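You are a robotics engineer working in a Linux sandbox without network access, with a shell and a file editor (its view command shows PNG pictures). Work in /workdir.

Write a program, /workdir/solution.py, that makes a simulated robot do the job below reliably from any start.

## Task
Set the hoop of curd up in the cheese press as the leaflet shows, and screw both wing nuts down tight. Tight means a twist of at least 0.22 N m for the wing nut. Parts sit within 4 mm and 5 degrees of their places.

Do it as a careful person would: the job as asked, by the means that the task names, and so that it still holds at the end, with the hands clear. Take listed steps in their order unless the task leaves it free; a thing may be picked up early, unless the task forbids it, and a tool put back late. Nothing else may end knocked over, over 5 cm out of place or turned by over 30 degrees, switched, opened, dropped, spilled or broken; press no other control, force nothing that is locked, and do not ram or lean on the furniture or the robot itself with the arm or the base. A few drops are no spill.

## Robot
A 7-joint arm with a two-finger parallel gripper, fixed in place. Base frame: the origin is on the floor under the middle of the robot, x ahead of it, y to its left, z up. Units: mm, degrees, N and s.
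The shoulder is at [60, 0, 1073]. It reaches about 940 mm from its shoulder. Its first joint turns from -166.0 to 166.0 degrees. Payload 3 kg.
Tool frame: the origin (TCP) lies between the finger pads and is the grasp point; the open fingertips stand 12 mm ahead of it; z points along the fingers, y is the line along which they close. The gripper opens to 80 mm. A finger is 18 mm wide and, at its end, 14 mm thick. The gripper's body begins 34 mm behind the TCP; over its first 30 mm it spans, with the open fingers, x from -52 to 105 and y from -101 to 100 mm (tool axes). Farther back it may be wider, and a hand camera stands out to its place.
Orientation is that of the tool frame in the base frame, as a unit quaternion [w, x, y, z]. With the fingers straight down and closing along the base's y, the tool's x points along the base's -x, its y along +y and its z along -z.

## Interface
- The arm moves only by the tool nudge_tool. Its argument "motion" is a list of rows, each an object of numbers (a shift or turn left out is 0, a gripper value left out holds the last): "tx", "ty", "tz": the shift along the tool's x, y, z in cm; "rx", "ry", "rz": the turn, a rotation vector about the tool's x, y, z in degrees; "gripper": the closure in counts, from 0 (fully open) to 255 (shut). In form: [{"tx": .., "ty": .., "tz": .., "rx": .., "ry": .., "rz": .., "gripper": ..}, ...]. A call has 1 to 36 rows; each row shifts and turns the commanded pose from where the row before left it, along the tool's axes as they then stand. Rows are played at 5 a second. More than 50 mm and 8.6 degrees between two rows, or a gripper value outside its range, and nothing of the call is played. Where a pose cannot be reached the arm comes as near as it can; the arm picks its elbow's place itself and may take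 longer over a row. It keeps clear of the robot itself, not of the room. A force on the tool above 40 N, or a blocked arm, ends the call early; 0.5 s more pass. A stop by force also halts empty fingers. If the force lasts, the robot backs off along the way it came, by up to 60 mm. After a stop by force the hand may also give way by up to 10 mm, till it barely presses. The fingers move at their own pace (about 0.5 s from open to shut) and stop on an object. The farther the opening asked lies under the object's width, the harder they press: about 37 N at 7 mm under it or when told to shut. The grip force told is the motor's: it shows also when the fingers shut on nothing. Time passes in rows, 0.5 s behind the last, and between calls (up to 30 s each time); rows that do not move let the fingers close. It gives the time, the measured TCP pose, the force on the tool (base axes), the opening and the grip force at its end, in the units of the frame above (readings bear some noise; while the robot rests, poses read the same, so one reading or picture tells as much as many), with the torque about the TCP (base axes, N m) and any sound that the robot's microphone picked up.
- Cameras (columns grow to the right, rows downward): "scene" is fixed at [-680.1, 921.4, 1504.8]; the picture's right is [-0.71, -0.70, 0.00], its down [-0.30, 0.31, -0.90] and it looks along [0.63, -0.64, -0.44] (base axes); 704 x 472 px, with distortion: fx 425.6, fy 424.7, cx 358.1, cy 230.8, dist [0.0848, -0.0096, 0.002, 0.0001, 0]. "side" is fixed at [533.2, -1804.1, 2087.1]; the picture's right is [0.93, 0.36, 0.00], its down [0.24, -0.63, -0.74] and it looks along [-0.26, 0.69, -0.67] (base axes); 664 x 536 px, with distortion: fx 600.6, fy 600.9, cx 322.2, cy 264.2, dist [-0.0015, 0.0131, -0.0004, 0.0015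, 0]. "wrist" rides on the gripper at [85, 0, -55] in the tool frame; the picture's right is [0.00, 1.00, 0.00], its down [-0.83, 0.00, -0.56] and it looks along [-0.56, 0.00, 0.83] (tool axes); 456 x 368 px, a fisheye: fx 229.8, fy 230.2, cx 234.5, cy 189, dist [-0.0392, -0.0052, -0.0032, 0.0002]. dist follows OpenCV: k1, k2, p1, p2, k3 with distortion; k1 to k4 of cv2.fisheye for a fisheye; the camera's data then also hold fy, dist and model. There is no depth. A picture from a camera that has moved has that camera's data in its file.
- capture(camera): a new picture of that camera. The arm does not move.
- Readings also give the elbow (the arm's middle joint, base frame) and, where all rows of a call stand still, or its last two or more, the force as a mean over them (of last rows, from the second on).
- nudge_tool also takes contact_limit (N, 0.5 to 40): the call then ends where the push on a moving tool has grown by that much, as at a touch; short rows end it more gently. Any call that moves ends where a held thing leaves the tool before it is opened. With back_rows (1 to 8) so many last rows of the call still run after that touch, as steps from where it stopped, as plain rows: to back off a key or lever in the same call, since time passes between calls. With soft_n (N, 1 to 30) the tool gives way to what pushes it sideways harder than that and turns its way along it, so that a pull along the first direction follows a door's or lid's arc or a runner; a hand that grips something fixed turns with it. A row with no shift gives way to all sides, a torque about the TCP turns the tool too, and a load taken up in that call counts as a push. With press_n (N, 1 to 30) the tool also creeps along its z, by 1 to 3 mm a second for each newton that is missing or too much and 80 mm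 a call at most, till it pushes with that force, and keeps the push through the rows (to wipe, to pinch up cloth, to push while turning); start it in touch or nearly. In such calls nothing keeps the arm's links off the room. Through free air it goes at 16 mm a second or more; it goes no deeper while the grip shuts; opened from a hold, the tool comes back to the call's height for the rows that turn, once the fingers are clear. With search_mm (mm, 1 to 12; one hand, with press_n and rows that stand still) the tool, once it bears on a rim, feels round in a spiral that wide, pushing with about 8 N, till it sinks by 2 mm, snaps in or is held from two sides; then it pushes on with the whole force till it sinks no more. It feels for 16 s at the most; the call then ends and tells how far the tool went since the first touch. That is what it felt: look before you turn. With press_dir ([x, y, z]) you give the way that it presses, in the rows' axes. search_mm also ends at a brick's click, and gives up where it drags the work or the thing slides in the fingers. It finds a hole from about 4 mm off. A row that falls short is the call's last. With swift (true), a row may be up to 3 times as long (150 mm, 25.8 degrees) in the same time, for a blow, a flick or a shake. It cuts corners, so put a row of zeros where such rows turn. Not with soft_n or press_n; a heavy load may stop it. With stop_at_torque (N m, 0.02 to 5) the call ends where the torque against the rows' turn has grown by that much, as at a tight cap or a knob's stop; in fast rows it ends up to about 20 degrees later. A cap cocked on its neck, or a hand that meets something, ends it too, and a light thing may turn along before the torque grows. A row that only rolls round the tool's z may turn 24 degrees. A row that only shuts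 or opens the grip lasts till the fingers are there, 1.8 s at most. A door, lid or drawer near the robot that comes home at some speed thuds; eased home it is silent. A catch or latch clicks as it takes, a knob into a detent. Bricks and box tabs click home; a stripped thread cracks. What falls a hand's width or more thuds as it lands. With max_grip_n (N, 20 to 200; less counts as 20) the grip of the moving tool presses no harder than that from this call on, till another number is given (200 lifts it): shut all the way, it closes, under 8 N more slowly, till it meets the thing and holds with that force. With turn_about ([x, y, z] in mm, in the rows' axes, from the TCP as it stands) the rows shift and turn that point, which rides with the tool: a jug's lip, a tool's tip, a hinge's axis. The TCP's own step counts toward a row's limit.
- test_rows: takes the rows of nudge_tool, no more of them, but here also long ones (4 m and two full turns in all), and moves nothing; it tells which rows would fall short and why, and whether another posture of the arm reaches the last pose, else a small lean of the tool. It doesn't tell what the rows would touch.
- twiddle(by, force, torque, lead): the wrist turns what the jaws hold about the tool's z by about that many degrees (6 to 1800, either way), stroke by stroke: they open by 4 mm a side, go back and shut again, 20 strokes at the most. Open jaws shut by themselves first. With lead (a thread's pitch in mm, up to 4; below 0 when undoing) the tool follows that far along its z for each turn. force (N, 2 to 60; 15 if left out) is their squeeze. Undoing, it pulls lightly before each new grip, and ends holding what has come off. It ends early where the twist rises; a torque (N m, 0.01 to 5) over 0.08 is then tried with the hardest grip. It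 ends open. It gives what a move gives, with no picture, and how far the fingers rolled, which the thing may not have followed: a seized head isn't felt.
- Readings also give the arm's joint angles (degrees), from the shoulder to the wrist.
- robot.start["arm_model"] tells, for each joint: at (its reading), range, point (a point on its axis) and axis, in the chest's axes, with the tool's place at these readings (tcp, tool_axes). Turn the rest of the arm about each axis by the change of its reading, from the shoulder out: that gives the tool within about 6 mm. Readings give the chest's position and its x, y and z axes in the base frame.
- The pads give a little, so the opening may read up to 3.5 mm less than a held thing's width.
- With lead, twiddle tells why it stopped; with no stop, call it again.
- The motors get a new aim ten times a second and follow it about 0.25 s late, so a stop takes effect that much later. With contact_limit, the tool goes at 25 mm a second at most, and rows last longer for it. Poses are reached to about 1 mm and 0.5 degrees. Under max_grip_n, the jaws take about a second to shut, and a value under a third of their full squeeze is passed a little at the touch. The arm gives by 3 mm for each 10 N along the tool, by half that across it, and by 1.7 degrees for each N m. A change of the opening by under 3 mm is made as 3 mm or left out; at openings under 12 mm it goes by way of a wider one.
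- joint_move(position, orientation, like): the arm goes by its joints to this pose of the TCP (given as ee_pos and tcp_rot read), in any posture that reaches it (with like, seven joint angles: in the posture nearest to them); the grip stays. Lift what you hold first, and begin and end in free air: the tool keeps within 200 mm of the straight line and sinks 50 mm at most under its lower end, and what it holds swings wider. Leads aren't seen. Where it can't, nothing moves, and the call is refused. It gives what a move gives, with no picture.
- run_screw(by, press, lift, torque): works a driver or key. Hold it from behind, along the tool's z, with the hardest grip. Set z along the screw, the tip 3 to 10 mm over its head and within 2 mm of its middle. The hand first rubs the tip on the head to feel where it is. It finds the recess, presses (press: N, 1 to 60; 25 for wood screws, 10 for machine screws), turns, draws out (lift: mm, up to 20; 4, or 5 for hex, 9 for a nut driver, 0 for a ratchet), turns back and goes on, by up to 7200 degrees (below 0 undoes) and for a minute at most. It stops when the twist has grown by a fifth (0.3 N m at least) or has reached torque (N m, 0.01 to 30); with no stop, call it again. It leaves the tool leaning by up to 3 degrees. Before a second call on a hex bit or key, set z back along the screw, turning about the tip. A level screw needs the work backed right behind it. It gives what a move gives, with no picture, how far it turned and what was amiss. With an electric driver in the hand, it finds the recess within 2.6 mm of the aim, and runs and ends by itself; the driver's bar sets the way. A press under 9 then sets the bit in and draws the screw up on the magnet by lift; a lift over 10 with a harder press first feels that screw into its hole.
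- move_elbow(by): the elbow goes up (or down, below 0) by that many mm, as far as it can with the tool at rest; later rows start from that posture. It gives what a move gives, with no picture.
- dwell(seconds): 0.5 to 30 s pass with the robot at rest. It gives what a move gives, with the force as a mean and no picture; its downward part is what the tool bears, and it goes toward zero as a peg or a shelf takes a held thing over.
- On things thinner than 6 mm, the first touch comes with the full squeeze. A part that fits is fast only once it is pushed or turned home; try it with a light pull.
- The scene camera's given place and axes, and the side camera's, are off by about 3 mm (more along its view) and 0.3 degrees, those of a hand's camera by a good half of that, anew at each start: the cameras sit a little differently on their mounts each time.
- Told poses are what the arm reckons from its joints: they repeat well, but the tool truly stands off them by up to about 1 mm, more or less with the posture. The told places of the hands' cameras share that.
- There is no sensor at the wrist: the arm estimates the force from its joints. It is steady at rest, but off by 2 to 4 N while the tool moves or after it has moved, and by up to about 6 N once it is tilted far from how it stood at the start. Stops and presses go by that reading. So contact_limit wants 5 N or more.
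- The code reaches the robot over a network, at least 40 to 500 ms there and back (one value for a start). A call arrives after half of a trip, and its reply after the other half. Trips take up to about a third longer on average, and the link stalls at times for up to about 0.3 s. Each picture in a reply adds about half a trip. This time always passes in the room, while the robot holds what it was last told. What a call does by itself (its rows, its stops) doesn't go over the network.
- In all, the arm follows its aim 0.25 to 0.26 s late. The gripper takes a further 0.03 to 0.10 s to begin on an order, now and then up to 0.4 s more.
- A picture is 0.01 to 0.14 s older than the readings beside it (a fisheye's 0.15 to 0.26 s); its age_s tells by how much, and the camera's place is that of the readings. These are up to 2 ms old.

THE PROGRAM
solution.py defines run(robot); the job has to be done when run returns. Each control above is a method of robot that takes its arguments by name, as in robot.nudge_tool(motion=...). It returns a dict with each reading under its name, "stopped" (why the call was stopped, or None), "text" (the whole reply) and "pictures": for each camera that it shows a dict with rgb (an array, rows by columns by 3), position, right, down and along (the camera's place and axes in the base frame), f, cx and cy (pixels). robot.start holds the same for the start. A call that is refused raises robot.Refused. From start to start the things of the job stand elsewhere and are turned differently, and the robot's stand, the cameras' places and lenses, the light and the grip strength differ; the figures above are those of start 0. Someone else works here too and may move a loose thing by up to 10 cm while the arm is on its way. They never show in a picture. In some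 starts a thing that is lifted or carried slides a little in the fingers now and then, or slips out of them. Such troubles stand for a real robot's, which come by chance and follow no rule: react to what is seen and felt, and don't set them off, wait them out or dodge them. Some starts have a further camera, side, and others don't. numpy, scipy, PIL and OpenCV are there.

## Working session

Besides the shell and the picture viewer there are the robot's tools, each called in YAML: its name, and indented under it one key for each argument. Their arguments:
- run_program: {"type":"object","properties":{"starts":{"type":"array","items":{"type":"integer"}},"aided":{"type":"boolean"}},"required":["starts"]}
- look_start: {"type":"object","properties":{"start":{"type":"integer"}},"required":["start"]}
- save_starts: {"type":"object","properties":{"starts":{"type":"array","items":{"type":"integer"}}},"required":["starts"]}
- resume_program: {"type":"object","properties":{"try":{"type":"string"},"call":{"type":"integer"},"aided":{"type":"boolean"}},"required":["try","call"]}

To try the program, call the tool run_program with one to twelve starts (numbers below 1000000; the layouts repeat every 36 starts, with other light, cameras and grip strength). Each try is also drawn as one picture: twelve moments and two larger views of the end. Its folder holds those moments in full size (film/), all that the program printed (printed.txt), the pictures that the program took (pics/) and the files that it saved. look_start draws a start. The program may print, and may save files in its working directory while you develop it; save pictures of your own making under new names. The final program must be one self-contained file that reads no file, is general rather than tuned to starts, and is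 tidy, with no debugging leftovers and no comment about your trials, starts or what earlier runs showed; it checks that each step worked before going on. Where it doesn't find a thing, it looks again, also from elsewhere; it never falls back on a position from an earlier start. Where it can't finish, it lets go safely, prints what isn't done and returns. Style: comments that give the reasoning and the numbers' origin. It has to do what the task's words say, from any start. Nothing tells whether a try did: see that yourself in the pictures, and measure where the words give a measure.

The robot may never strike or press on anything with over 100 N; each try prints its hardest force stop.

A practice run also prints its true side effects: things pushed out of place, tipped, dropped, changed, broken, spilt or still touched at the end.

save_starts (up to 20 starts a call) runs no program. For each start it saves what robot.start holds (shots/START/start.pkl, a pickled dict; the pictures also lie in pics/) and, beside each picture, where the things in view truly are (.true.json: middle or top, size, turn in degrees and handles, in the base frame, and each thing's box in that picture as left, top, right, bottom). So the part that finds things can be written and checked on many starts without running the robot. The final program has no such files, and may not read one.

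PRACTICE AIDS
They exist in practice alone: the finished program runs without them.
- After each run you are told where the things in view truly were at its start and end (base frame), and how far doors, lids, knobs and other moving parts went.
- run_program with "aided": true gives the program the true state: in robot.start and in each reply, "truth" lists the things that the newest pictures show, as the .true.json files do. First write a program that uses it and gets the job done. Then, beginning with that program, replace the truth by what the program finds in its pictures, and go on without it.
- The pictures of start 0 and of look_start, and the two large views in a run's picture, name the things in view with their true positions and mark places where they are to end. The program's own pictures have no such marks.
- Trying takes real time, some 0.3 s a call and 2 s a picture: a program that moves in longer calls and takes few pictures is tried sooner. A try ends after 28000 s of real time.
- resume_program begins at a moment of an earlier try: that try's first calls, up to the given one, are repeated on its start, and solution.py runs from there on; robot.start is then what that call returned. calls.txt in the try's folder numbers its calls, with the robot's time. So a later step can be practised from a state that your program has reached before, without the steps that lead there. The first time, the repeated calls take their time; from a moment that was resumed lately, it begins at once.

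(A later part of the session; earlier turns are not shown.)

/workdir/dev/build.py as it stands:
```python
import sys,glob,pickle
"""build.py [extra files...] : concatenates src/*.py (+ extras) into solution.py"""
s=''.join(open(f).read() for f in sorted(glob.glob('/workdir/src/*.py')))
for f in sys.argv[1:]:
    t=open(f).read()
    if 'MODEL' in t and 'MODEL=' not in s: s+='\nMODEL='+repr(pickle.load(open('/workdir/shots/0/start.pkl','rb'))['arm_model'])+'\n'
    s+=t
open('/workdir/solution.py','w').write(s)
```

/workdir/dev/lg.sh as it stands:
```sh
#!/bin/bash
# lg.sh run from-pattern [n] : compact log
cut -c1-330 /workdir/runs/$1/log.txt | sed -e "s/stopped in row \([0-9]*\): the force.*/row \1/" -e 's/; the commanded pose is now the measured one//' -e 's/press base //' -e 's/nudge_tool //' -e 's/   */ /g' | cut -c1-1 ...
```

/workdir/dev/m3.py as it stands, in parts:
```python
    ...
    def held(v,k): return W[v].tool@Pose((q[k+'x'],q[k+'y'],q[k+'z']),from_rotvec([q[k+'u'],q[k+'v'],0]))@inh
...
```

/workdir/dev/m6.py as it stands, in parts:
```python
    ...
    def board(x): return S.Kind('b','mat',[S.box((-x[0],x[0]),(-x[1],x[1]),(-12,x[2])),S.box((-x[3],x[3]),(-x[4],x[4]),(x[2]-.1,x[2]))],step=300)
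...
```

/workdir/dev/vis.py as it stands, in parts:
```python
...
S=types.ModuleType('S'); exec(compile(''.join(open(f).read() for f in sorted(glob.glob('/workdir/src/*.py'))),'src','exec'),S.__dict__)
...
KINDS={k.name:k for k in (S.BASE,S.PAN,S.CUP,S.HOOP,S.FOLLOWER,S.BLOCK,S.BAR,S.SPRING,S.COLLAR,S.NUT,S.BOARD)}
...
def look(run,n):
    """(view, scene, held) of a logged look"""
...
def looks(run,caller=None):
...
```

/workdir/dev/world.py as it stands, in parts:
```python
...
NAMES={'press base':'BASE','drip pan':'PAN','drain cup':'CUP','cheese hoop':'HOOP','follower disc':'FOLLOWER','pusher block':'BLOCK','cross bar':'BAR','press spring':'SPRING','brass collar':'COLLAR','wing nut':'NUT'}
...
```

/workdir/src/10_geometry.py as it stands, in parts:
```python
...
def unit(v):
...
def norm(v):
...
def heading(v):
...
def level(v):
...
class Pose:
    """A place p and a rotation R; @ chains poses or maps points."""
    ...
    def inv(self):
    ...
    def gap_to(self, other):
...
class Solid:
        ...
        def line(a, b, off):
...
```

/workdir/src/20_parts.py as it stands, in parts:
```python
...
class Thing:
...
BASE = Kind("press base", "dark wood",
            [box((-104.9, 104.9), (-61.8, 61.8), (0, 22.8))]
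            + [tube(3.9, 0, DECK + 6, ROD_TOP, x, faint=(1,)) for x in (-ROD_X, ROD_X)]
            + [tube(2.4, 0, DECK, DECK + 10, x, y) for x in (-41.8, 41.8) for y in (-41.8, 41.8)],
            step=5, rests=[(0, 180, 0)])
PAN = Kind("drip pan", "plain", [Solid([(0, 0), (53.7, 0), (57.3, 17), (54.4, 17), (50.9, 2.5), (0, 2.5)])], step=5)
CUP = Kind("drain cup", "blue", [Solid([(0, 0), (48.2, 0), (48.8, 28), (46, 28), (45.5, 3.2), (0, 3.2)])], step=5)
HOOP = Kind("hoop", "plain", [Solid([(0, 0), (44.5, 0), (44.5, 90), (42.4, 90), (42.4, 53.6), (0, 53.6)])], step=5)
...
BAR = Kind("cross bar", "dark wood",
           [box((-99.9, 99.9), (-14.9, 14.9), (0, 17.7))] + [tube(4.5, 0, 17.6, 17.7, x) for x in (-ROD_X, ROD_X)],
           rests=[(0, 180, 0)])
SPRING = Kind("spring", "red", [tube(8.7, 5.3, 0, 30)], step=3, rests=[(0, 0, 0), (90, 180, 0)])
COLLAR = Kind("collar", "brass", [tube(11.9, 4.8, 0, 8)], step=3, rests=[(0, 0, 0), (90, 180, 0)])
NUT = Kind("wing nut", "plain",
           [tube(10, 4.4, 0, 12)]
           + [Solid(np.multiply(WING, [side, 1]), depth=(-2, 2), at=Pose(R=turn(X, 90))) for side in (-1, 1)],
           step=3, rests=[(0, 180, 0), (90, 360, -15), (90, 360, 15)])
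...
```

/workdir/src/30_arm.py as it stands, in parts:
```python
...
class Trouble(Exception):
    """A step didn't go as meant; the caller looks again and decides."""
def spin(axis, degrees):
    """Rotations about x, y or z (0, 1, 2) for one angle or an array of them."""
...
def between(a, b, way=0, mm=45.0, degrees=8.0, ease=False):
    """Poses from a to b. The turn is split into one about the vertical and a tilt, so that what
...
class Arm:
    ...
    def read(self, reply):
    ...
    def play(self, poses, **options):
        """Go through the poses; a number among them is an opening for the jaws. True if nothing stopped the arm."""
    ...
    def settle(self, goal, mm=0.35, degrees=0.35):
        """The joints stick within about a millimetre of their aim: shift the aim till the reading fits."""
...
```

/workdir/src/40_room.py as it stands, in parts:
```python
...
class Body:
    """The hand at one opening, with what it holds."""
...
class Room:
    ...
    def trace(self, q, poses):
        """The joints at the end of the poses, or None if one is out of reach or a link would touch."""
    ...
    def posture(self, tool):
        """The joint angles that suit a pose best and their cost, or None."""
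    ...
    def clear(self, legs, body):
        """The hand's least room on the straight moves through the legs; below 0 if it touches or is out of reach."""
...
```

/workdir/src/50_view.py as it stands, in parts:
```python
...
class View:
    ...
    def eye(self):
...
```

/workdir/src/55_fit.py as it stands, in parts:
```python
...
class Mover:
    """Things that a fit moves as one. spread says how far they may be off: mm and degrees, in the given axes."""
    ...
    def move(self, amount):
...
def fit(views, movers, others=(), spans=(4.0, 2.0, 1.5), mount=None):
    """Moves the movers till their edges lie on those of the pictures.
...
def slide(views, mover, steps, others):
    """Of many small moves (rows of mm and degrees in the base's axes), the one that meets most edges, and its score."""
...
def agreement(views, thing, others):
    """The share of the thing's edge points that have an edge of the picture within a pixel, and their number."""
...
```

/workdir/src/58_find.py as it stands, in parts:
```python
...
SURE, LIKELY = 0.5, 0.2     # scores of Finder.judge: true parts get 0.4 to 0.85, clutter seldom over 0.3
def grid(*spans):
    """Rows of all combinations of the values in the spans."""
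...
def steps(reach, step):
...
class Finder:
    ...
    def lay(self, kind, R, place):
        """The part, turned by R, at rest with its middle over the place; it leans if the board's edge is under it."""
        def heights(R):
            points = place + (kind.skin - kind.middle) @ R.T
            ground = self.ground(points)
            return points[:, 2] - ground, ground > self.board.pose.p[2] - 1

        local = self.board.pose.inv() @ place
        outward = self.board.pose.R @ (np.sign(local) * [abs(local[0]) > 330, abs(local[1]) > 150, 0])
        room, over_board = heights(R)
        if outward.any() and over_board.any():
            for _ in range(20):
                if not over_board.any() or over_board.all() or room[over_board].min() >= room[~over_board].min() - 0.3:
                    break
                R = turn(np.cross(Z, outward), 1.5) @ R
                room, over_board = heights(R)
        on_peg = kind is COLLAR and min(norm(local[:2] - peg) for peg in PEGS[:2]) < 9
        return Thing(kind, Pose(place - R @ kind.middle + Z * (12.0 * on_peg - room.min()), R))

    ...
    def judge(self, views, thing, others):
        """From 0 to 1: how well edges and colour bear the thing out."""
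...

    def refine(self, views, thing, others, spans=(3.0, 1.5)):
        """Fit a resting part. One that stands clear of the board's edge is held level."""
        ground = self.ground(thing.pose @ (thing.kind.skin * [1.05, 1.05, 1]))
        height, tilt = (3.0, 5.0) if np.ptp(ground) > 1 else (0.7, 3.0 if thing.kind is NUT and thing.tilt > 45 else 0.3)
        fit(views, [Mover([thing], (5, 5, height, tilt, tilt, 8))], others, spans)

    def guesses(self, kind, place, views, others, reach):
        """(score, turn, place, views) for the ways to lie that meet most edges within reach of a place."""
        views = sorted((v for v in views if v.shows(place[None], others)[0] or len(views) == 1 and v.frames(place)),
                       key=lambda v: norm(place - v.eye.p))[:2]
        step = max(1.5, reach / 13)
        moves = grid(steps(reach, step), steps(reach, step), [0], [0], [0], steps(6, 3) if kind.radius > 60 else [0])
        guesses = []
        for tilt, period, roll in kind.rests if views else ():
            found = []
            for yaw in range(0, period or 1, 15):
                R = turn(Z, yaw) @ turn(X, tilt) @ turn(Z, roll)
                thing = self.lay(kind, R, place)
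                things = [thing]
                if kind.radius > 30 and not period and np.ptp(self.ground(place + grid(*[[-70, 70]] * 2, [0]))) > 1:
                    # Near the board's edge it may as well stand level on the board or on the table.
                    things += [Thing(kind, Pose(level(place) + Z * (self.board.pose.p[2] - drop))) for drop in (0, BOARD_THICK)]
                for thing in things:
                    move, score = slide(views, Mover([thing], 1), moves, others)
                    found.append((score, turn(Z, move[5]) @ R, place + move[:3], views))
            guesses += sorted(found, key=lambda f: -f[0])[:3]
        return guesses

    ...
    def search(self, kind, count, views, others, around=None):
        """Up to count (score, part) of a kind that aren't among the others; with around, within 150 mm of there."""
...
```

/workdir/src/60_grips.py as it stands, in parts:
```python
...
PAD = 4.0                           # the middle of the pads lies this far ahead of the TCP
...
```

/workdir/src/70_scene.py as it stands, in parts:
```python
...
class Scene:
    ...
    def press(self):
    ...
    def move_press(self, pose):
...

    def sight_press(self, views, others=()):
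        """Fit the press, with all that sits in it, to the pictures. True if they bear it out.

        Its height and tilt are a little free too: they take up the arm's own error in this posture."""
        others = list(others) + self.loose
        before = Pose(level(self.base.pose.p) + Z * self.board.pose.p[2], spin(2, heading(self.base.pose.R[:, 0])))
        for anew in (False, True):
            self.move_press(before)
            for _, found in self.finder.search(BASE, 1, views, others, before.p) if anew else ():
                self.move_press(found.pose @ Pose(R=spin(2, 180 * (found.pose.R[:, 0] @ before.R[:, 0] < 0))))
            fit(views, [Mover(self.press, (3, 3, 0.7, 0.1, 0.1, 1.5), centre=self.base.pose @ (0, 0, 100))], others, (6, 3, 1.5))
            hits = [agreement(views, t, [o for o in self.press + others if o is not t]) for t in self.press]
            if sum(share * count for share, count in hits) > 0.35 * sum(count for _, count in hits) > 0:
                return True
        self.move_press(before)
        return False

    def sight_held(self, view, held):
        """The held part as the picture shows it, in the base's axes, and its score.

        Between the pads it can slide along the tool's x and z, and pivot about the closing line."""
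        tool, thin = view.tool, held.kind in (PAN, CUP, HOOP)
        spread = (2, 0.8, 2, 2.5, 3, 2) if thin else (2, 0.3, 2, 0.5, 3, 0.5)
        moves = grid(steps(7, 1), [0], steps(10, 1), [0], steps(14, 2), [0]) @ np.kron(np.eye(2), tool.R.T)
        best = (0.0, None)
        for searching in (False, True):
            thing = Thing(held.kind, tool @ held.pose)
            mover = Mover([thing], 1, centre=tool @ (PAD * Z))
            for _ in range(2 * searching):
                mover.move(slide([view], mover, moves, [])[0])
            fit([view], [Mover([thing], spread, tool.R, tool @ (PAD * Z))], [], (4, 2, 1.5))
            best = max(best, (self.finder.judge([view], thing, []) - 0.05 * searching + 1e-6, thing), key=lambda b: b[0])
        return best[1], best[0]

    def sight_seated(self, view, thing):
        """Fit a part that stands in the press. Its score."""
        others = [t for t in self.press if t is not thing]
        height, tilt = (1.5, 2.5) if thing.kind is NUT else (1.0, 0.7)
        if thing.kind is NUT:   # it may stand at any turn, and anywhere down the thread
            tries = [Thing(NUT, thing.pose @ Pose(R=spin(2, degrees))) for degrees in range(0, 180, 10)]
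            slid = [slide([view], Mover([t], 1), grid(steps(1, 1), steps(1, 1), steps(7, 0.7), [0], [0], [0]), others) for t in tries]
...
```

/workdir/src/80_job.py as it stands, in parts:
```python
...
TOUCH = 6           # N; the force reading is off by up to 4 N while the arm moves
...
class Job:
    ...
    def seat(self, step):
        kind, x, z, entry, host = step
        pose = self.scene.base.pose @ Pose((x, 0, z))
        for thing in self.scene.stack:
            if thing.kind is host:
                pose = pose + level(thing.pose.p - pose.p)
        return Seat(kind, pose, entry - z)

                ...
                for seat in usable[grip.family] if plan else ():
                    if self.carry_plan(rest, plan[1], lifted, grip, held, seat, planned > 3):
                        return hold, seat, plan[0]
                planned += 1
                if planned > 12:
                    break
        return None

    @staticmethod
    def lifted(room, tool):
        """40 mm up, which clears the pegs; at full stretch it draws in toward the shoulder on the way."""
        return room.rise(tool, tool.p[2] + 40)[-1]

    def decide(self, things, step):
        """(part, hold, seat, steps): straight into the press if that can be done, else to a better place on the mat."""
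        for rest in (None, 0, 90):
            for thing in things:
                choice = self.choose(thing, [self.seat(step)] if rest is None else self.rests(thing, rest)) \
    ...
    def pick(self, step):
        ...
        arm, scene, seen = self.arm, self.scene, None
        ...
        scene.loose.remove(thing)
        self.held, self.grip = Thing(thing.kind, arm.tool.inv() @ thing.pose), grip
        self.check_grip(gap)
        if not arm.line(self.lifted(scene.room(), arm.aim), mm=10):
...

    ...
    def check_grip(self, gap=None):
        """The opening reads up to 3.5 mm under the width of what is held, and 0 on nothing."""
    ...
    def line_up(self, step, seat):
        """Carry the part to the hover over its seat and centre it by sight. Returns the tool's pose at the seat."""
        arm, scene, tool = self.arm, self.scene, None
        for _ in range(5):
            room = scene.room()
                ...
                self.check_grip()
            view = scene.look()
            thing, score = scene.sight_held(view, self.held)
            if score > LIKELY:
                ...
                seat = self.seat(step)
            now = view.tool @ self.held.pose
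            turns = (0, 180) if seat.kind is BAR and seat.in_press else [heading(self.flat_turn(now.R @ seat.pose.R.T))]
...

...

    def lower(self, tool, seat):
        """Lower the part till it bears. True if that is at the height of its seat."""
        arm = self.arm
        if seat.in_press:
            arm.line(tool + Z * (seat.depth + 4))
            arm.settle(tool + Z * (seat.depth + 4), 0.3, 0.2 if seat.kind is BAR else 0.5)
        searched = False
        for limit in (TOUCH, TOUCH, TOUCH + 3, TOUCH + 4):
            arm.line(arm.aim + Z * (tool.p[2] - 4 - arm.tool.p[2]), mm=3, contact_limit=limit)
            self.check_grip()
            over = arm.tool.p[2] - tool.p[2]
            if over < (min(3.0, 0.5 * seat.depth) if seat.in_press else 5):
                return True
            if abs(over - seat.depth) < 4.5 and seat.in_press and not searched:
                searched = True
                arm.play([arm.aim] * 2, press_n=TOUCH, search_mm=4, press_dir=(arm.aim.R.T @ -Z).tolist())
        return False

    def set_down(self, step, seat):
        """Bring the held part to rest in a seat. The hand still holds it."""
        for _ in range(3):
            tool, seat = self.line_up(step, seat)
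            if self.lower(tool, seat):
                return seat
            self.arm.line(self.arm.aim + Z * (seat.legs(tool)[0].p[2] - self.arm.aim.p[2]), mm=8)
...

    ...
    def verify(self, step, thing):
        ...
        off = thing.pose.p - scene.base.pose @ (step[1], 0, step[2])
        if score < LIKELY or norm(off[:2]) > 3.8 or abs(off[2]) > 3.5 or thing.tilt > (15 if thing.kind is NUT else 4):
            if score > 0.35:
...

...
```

View /workdir/view/a.png

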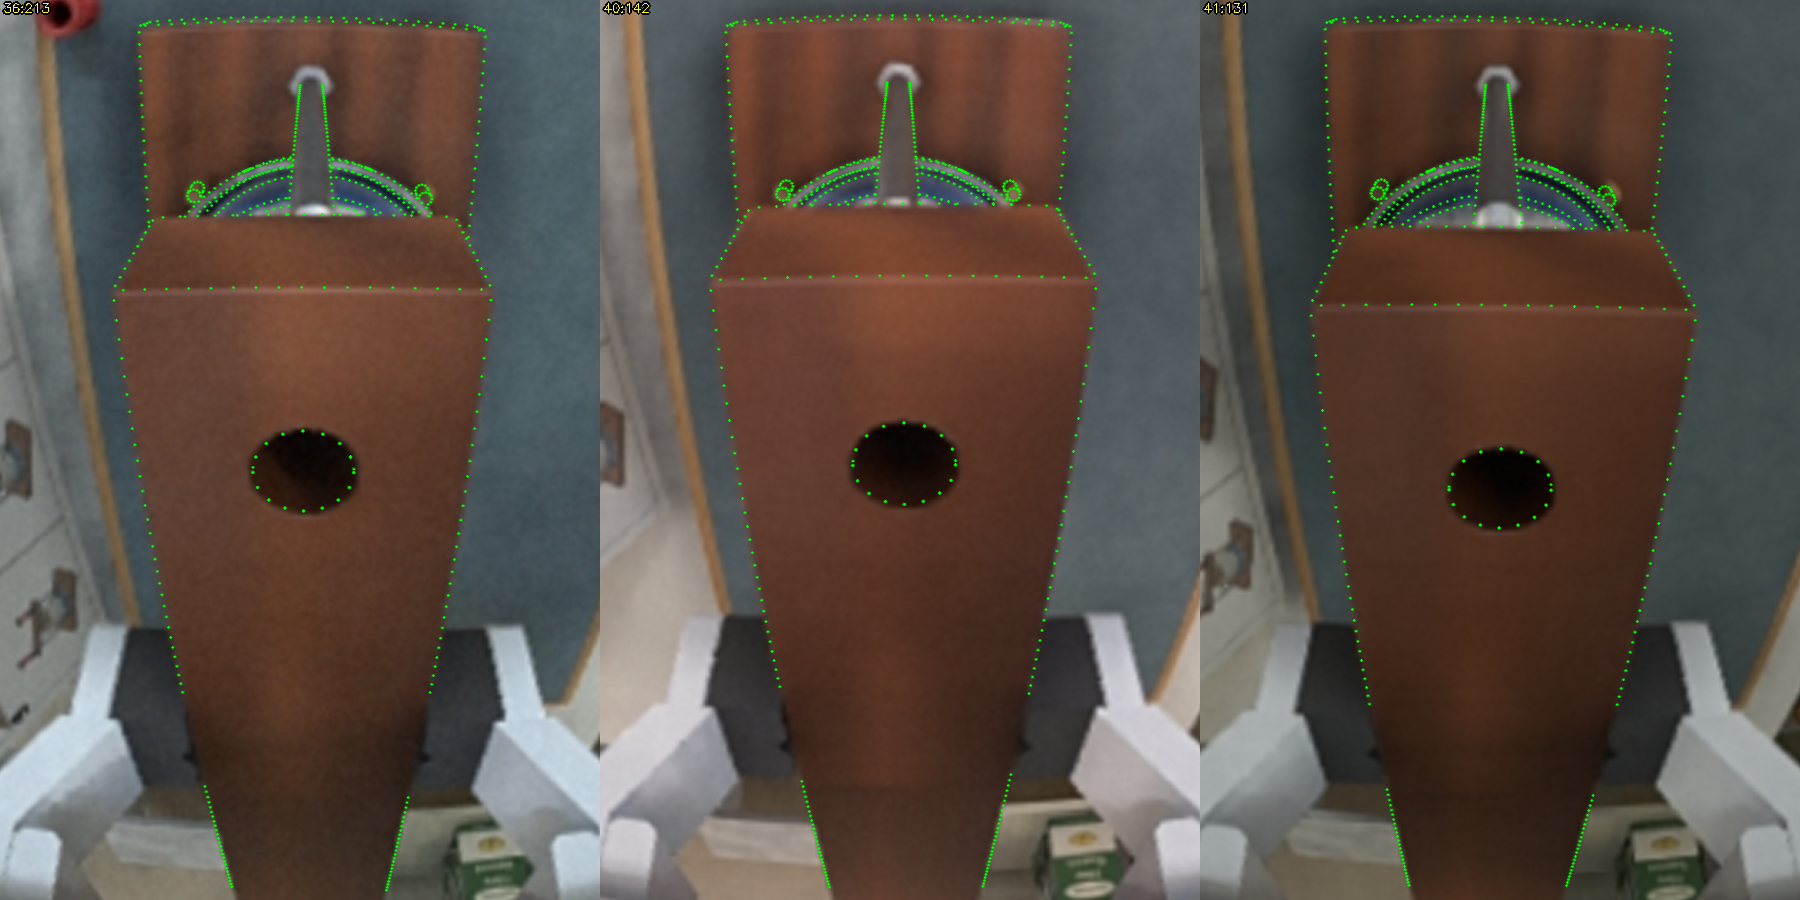

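```bash
cd /workdir
python3 - <<'EOF'
p='src/70_scene.py'; s=open(p).read()
a=s.index('    def sight_press(')
s=s[:a]+'''    def sight_press(self, views, others=()):
        """Fit the base and its rods to the pictures, and move along what sits in it. True if they bear it out.

        Its height and tilt are a little free too: they take up the arm's own error in this posture."""
        before = Pose(level(self.base.pose.p) + Z * self.board.pose.p[2], spin(2, heading(self.base.pose.R[:, 0])))
        others = list(others) + self.loose + self.stack
        for anew in (False, True):
            self.move_press(before)
            for _, found in self.finder.search(BASE, 1, views, others[:len(others) - len(self.stack)], before.p) if anew else ():
                self.move_press(found.pose @ Pose(R=spin(2, 180 * (found.pose.R[:, 0] @ before.R[:, 0] < 0))))
            base = Thing(BASE, self.base.pose)
            fit(views, [Mover([base], (3, 3, 0.4, 0.05, 0.05, 1.0), centre=base.pose @ (0, 0, 100))], others, (6, 3, 1.5))
            self.move_press(base.pose)
            if agreement(views, base, others)[0] > 0.3:
                return True
        self.move_press(before)
        return False

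    def sight_held(self, view, held):
        """The held part as the picture shows it, in the base's axes, and its score.

        One picture hardly tells how far off a part is, but between the pads it can only slide downward,
        and pivot about the closing line if it hangs off to one side. The bar is long enough to tell by itself."""
        tool = view.tool
        down = tool.R.T @ -Z
        axes = tool.R @ spin(1, np.degrees(np.arctan2(down[0], down[2])))
        spread, pivots = (0.2, 0.5, 0.8, 0.3, 0.3, 0.3), [0]
        if held.kind in (PAN, CUP, HOOP):
            spread = (0.2, 0.8, 0.8, 2.5, 1.0, 0.5)
        elif held.kind is BAR:
            spread, pivots = (1.5, 0.5, 1.5, 0.3, 3, 0.1), steps(14, 1)
        moves = grid([0], [0], steps(14, 0.5) + 8, [0], pivots, [0]) @ np.kron(np.eye(2), axes.T)
        best = (0.0, None)
        for searching in (False, True):
            thing = Thing(held.kind, tool @ held.pose)
            mover = Mover([thing], 1, centre=tool @ (PAD * Z))
            for _ in range(2 * searching):
                mover.move(slide([view], mover, moves, [])[0])
            fit([view], [Mover([thing], spread, axes, tool @ (PAD * Z))], [], (4, 2, 1.5))
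            best = max(best, (self.finder.judge([view], thing, []) - 0.05 * searching + 1e-6, thing), key=lambda b: b[0])
        return best[1], best[0]

    def sight_seated(self, view, thing, hiding=()):
        """Fit a part that stands in the press. Its score."""
        others = [t for t in self.press if t is not thing] + list(hiding)
        spread = (1.0, 1.0, 0.4, 0.5, 0.5, 0)
        if thing.kind is BAR:
            spread = (0.5, 0.5, 1, 0.5, 2.5, 0.3)
        elif thing.kind in (SPRING, COLLAR, NUT):   # it rides up or down with the bar, and a nut may stand at any turn
            spread = (0.3, 0.3, 1.5, 1.5, 1.5, 5)
            tries = [Thing(thing.kind, thing.pose @ Pose(R=spin(2, a))) for a in range(0, 180 if thing.kind is NUT else 1, 10)]
            slid = [slide([view], Mover([t], 1), grid([0], steps(1, 1), steps(9, 0.5), [0], [0], [0]), others) for t in tries]
            best = int(np.argmax([score for _, score in slid]))
            thing.pose = tries[best].pose + slid[best][0][:3]
        fit([view], [Mover([thing], spread, self.base.pose.R, thing.pose.p)], others, (4, 2, 1.5))
        return self.finder.judge([view], thing, others)
'''
open(p,'w').write(s)

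p='src/58_find.py'; s=open(p).read()
a=s.index('    def refine('); b=s.index('    def guesses(')
s=s[:a]+'''    def refine(self, views, thing, others, spans=(3.0, 1.5)):
        """Fit a resting part. It is held level unless it may lean on the board's edge, where a slim one would topple."""
        ground = self.ground(thing.pose @ (thing.kind.skin * [1.05, 1.05, 1]))
        height, tilt = 0.4, 3.0 if thing.kind is NUT and thing.tilt > 45 else 0.1
        if np.ptp(ground) > 1 and (thing.tilt > 1 or thing.kind.radius > 30):
            height, tilt = 3.0, 5.0
        fit(views, [Mover([thing], (5, 5, height, tilt, tilt, 8))], others, spans)

'''+s[b:]
s=s.replace('''        if outward.any() and over_board.any():
''','''        if outward.any() and over_board.any() and not (kind is SPRING and R[2, 2] > 0.9):
''')
open(p,'w').write(s)

p='src/80_job.py'; s=open(p).read()
s=s.replace('''                pose = pose + level(thing.pose.p - pose.p)
''','''                off = level(thing.pose.p - pose.p)      # half a millimetre of the play goes toward the press's middle
                pose = pose + off - unit(off) * min(0.5, norm(off))
''')
s=s.replace('''        self.held, self.grip = Thing(thing.kind, arm.tool.inv() @ thing.pose), grip
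''','''        # The pads centre and square the part; along them it stays where it stood.
        off = grip.tool.inv().gap_to(arm.tool.inv() @ thing.pose)
        self.held, self.grip = Thing(thing.kind, Pose(R=spin(1, off[4])) @ grip.tool.inv()), grip
        self.held.pose += (arm.tool.inv() @ thing.middle - self.held.middle) * [1, 0, 1]
''')
a=s.index('            view = scene.look()\n            thing, score = scene.sight_held'); b=s.index('            now = view.tool @ self.held.pose')
s=s[:a]+'''            if seat.in_press and seat.kind is BAR and not aside:
                aside = self.look_aside()
            view = scene.look()
            thing, score = scene.sight_held(view, self.held)
            if score > LIKELY:
                self.held.pose = view.tool.inv() @ thing.pose
            if seat.in_press:
                view.hand.append(thing)
                if not scene.sight_press(aside + [view]):
                    raise Trouble("the press isn't where it was")
                seat = self.seat(step)
'''+s[b:]
s=s.replace('''        arm, scene, tool = self.arm, self.scene, None
        for _ in range(5):''','''        arm, scene, tool, aside = self.arm, self.scene, None, []
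        for _ in range(5):''')
s=s.replace('''    @staticmethod
    def flat_turn(R):''','''    def look_aside(self):
        """The held bar hides the far rod, so the press's turn is taken from a picture from beside the hover."""
        arm, scene, hover = self.arm, self.scene, self.arm.aim
        across = scene.base.pose.R[:, 1] * np.sign(scene.base.pose.R[:, 1] @ (arm.chain.shoulder - hover.p))
        aside, room = hover + 75 * across + 25 * Z, scene.room()
        if room.trace(arm.q, between(hover, aside)) is None or room.clear([hover, aside], Body(arm.gap, self.held)) < 0:
            return []
        arm.line(aside)
        view = scene.look()
        view.hand.append(Thing(BAR, view.tool @ self.held.pose))
        arm.line(hover)
        self.check_grip()
        return [view]

    @staticmethod
    def flat_turn(R):''')
a=s.index('    def lower('); b=s.index('    def set_down(')
s=s[:a]+'''    def lower(self, tool, seat):
        """Lower the part into its seat. True if the hand may let go.

        Most parts are lowered till they bear. The bar would rock on the block and wedge on the rods if one
        end were pushed, so it and what goes on it are only brought to their height."""
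        arm, kind = self.arm, seat.kind
        if seat.in_press:
            arm.line(tool + Z * (seat.depth + 4))
            arm.settle(tool + Z * (seat.depth + 4), 0.3, 0.2 if kind is BAR else 0.5)
        end = 0.5 if seat.in_press and kind in (BAR, SPRING, COLLAR) else -4
        searched = kind is BAR or not seat.in_press     # the bar would pivot in the pads instead of feeling
        for _ in range(3):
            arm.line(arm.aim + Z * (tool.p[2] + end - arm.tool.p[2]), mm=3, contact_limit=TOUCH)
            self.check_grip()
            over = arm.tool.p[2] - tool.p[2]
            if over < (min(3.0, 0.5 * seat.depth) if seat.in_press else 5):
                return True
            if over > seat.depth - 4.5 and not searched:
                searched = True
                arm.play([arm.aim] * 2, press_n=3, search_mm=4, press_dir=(arm.aim.R.T @ -Z).tolist())
        # What is well on its rod, but canted by the grip, slides home when it is let go.
        return seat.in_press and kind in (SPRING, COLLAR) and over < seat.depth - 8

'''+s[b:]
s=s.replace('''        if score < LIKELY or norm(off[:2]) > 3.8 or abs(off[2]) > 3.5 or thing.tilt > (15 if thing.kind is NUT else 4):''','''        rides = thing.kind in (SPRING, COLLAR, NUT)     # till the nuts are down, the bar's ends may be 7 mm up or down
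        if score < LIKELY or norm(off[:2]) > 3.8 or abs(off[2]) > (9 if rides else 3.5) or thing.tilt > (15 if rides else 4.5):''')
open(p,'w').write(s)
EOF
cd dev && cat > t3.py <<'EOF'
from vis import *
def err(t,v):
    c=[x for x in v.truth if KINDS.get(getattr(S,world.NAMES.get(x['name'],'BOARD')).name) is t.kind]; ref=t.middle if t.kind is not S.BASE else t.pose@(0,0,110)
    x=min(c,key=lambda x:S.norm(np.array(x['centre'])-ref)); return ref-np.array(x['centre']),(S.heading(t.pose.R[:,0])-x['yaw']+90)%180-90,x['tilt']
if __name__=='__main__':
  for run in sys.argv[1:]:
    last=None
    for v,sc,h in looks(run,'line_up'):
        if last is h.kind: continue
        last=h.kind; t,score=sc.sight_held(v,h); v.hand.append(t); ok=sc.sight_press([v]); e=err(t,v); b=err(sc.base,v)
        print(v.name,f'{t.kind.name:12s}{score:.2f}','slid',h.pose.gap_to(v.tool.inv()@t.pose).round(1),'rel(tool)',(v.tool.R.T@(e[0]-b[0])).round(1),f'tilt {t.tilt:.1f}/{e[2]} yaw {b[1]:.1f} agree {S.agreement([v],sc.base,sc.stack)[0]:.2f}')
EOF
python3 t3.py 015_start36 015_start37 015_start40 015_start41
```

```text
36:23 drip pan    0.63 slid [-2.   0.9  0.2 -0.8 -0.7 -1.6] rel(tool) [ 0.1 -0.5  0.5] tilt 1.3/2 yaw -0.3 agree 0.78
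36:69 drain cup   0.61 slid [ 0.8 -0.4  0.9 -0.2 -0.5 -1. ] rel(tool) [ 0. -1.  0.] tilt 0.6/0 yaw -0.1 agree 0.68
36:92 hoop        0.70 slid [-0.4 -2.3  0.6  0.4 -0.1  0.3] rel(tool) [ 0.1 -1.   0.1] tilt 0.4/0 yaw -0.3 agree 0.63
36:138 follower    0.65 slid [-0.3  0.1 -0.4 -0.  -0.2  0. ] rel(tool) [ 0.6  0.1 -0.8] tilt 0.3/0 yaw -0.1 agree 0.73
36:190 pusher block0.42 slid [-0.   0.5 17.7 -0.2  0.1  0. ] rel(tool) [ 1.6  0.3 -0.2] tilt 0.5/2 yaw -0.0 agree 0.73
36:213 cross bar   0.81 slid [-0.2  0.2  0.6  0.1 -0.2 -0. ] rel(tool) [0.5 2.6 0.2] tilt 0.3/0 yaw -1.1 agree 0.65
36:238 spring      0.40 slid [-0.   0.5  0.6  0.  -0.1 -0. ] rel(tool) [ 1.1  0.7 -0.1] tilt 0.3/0 yaw -0.2 agree 0.74
37:24 drip pan    0.43 slid [-0.6 -0.1  0.7  0.8 -0.8  0.2] rel(tool) [1.7 0.9 0.9] tilt 1.3/2 yaw -0.2 agree 0.63
37:48 drain cup   0.62 slid [ 0.6 -1.2  0.9  0.3 -0.9 -0.9] rel(tool) [-0.3  1.3  0.3] tilt 1.2/1 yaw -0.1 agree 0.64
37:73 hoop        0.70 slid [-0.3 -2.   0.2  0.2 -0.1  0.2] rel(tool) [0.2 0.9 0.5] tilt 0.1/0 yaw -0.4 agree 0.71
37:99 follower    0.64 slid [ 0.3 -0.5 -0.4 -0.  -0.3 -0. ] rel(tool) [0.1 0.  0.1] tilt 0.4/0 yaw -0.0 agree 0.65
37:125 pusher block0.56 slid [ 0.   0.5 -0.3 -0.   0.4 -0. ] rel(tool) [-0.4 -0.5  0.5] tilt 0.5/0 yaw -0.2 agree 0.64
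37:145 cross bar   0.79 slid [-0.6  1.   0.   0.  -0.3  0. ] rel(tool) [ 0.9  1.2 -0.3] tilt 0.7/0 yaw -0.7 agree 0.55
37:170 spring      0.33 slid [-0.1  0.6 -0.1 -0.  -0.1 -0. ] rel(tool) [-0.4  0.3  2.1] tilt 0.2/4 yaw -0.3 agree 0.78
40:23 drip pan    0.75 slid [ 0.2  0.4  1.2 -1.6 -0.2  0.2] rel(tool) [-0.8 -0.1  0.2] tilt 1.8/2 yaw -0.2 agree 0.80
40:48 drain cup   0.65 slid [ 0.4 -0.7  0.6  0.1 -0.5 -0.6] rel(tool) [ 0.5 -0.9 -0.9] tilt 0.8/1 yaw -0.2 agree 0.67
40:71 hoop        0.75 slid [ 0.2 -1.1  0.3  0.4 -0.  -0.3] rel(tool) [ 0.1  0.5 -0.6] tilt 0.7/1 yaw -0.1 agree 0.64
40:94 follower    0.64 slid [ 0.2 -0.7 -0.5  0.2  0.1 -0. ] rel(tool) [-0.9  0.1 -1.2] tilt 0.1/0 yaw 0.2 agree 0.75
40:118 pusher block0.53 slid [-0.1 -1.  -0.8  0.1  0.1  0. ] rel(tool) [-0.4  0.7  0.2] tilt 0.7/1 yaw -0.0 agree 0.71
40:142 cross bar   0.82 slid [-0.4 -0.9 -0.1 -0.  -0.3  0.1] rel(tool) [-0.   0.4 -0.4] tilt 0.1/0 yaw -0.0 agree 0.62
40:178 spring      0.47 slid [-0.  -0.5  0.4  0.1 -0.  -0. ] rel(tool) [ 1.2 -0.4  0.5] tilt 0.2/0 yaw -0.3 agree 0.78
41:23 drip pan    0.64 slid [-1.8  1.8  0.7 -1.3 -0.6 -1.4] rel(tool) [0.3 0.9 0.8] tilt 1.3/2 yaw 0.1 agree 0.65
41:41 drain cup   0.54 slid [ 0.9 -0.3  2.5  0.8 -0.1  0.9] rel(tool) [-0.6 -1.5  2. ] tilt 0.5/1 yaw 0.2 agree 0.77
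41:64 hoop        0.78 slid [ 1.  -0.1  0.2  0.1 -0.1 -1.1] rel(tool) [-0.5  0.7  0.3] tilt 0.3/0 yaw 0.2 agree 0.75
41:87 follower    0.59 slid [ 0.1  1.  -1.6 -0.2  0.1 -0. ] rel(tool) [ 0.2  0.5 -0.5] tilt 0.3/2 yaw 0.2 agree 0.70
41:108 pusher block0.54 slid [ 0.2  0.3  0.1  0.1 -0.2  0. ] rel(tool) [ 0.9 -0.1  0.9] tilt 0.1/1 yaw 0.2 agree 0.74
41:131 cross bar   0.85 slid [ 0.2  0.6 -0.4  0.1 -0.2 -0.1] rel(tool) [ 0.4 -0.4 -0.1] tilt 0.5/1 yaw -0.1 agree 0.62
```

```bash
cd /workdir && python3 - <<'EOF'
p='src/70_scene.py'; s=open(p).read()
s=s.replace('''            fit(views, [Mover([base], (3, 3, 0.4, 0.05, 0.05, 1.0), centre=base.pose @ (0, 0, 100))], others, (6, 3, 1.5))
''','''            base.pose += slide(views, Mover([base], 1), grid(steps(4, 0.4), steps(4, 0.4), [0], [0], [0], [0]), others)[0][:3]
            fit(views, [Mover([base], (1.5, 1.5, 0.4, 0.05, 0.05, 0.6), centre=base.pose @ (0, 0, 100))], others, (2.5, 1.5))
''')
open(p,'w').write(s)
EOF
cd dev; python3 t3.py 015_start36 015_start37 015_start40 015_start41 | grep -E "bar|spring"; cd ..; python3 dev/build.py dev/log.py
```

```text
36:213 cross bar   0.81 slid [-0.2  0.2  0.6  0.1 -0.2 -0. ] rel(tool) [0.7 2.2 0.2] tilt 0.3/0 yaw -0.8 agree 0.64
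36:238 spring      0.40 slid [-0.   0.5  0.6  0.  -0.1 -0. ] rel(tool) [ 1.1  0.7 -0.1] tilt 0.3/0 yaw -0.2 agree 0.73
37:145 cross bar   0.79 slid [-0.6  1.   0.   0.  -0.3  0. ] rel(tool) [ 0.9  1.  -0.3] tilt 0.7/0 yaw -0.5 agree 0.54
37:170 spring      0.33 slid [-0.1  0.6 -0.1 -0.  -0.1 -0. ] rel(tool) [-0.4  0.3  2.1] tilt 0.2/4 yaw -0.3 agree 0.78
40:142 cross bar   0.82 slid [-0.4 -0.9 -0.1 -0.  -0.3  0.1] rel(tool) [ 0.   0.4 -0.4] tilt 0.1/0 yaw -0.0 agree 0.62
40:178 spring      0.47 slid [-0.  -0.5  0.4  0.1 -0.  -0. ] rel(tool) [ 1.2 -0.4  0.5] tilt 0.2/0 yaw -0.3 agree 0.78
41:131 cross bar   0.85 slid [ 0.2  0.6 -0.4  0.1 -0.2 -0.1] rel(tool) [ 0.5 -0.5 -0.1] tilt 0.5/1 yaw 0.0 agree 0.62
```

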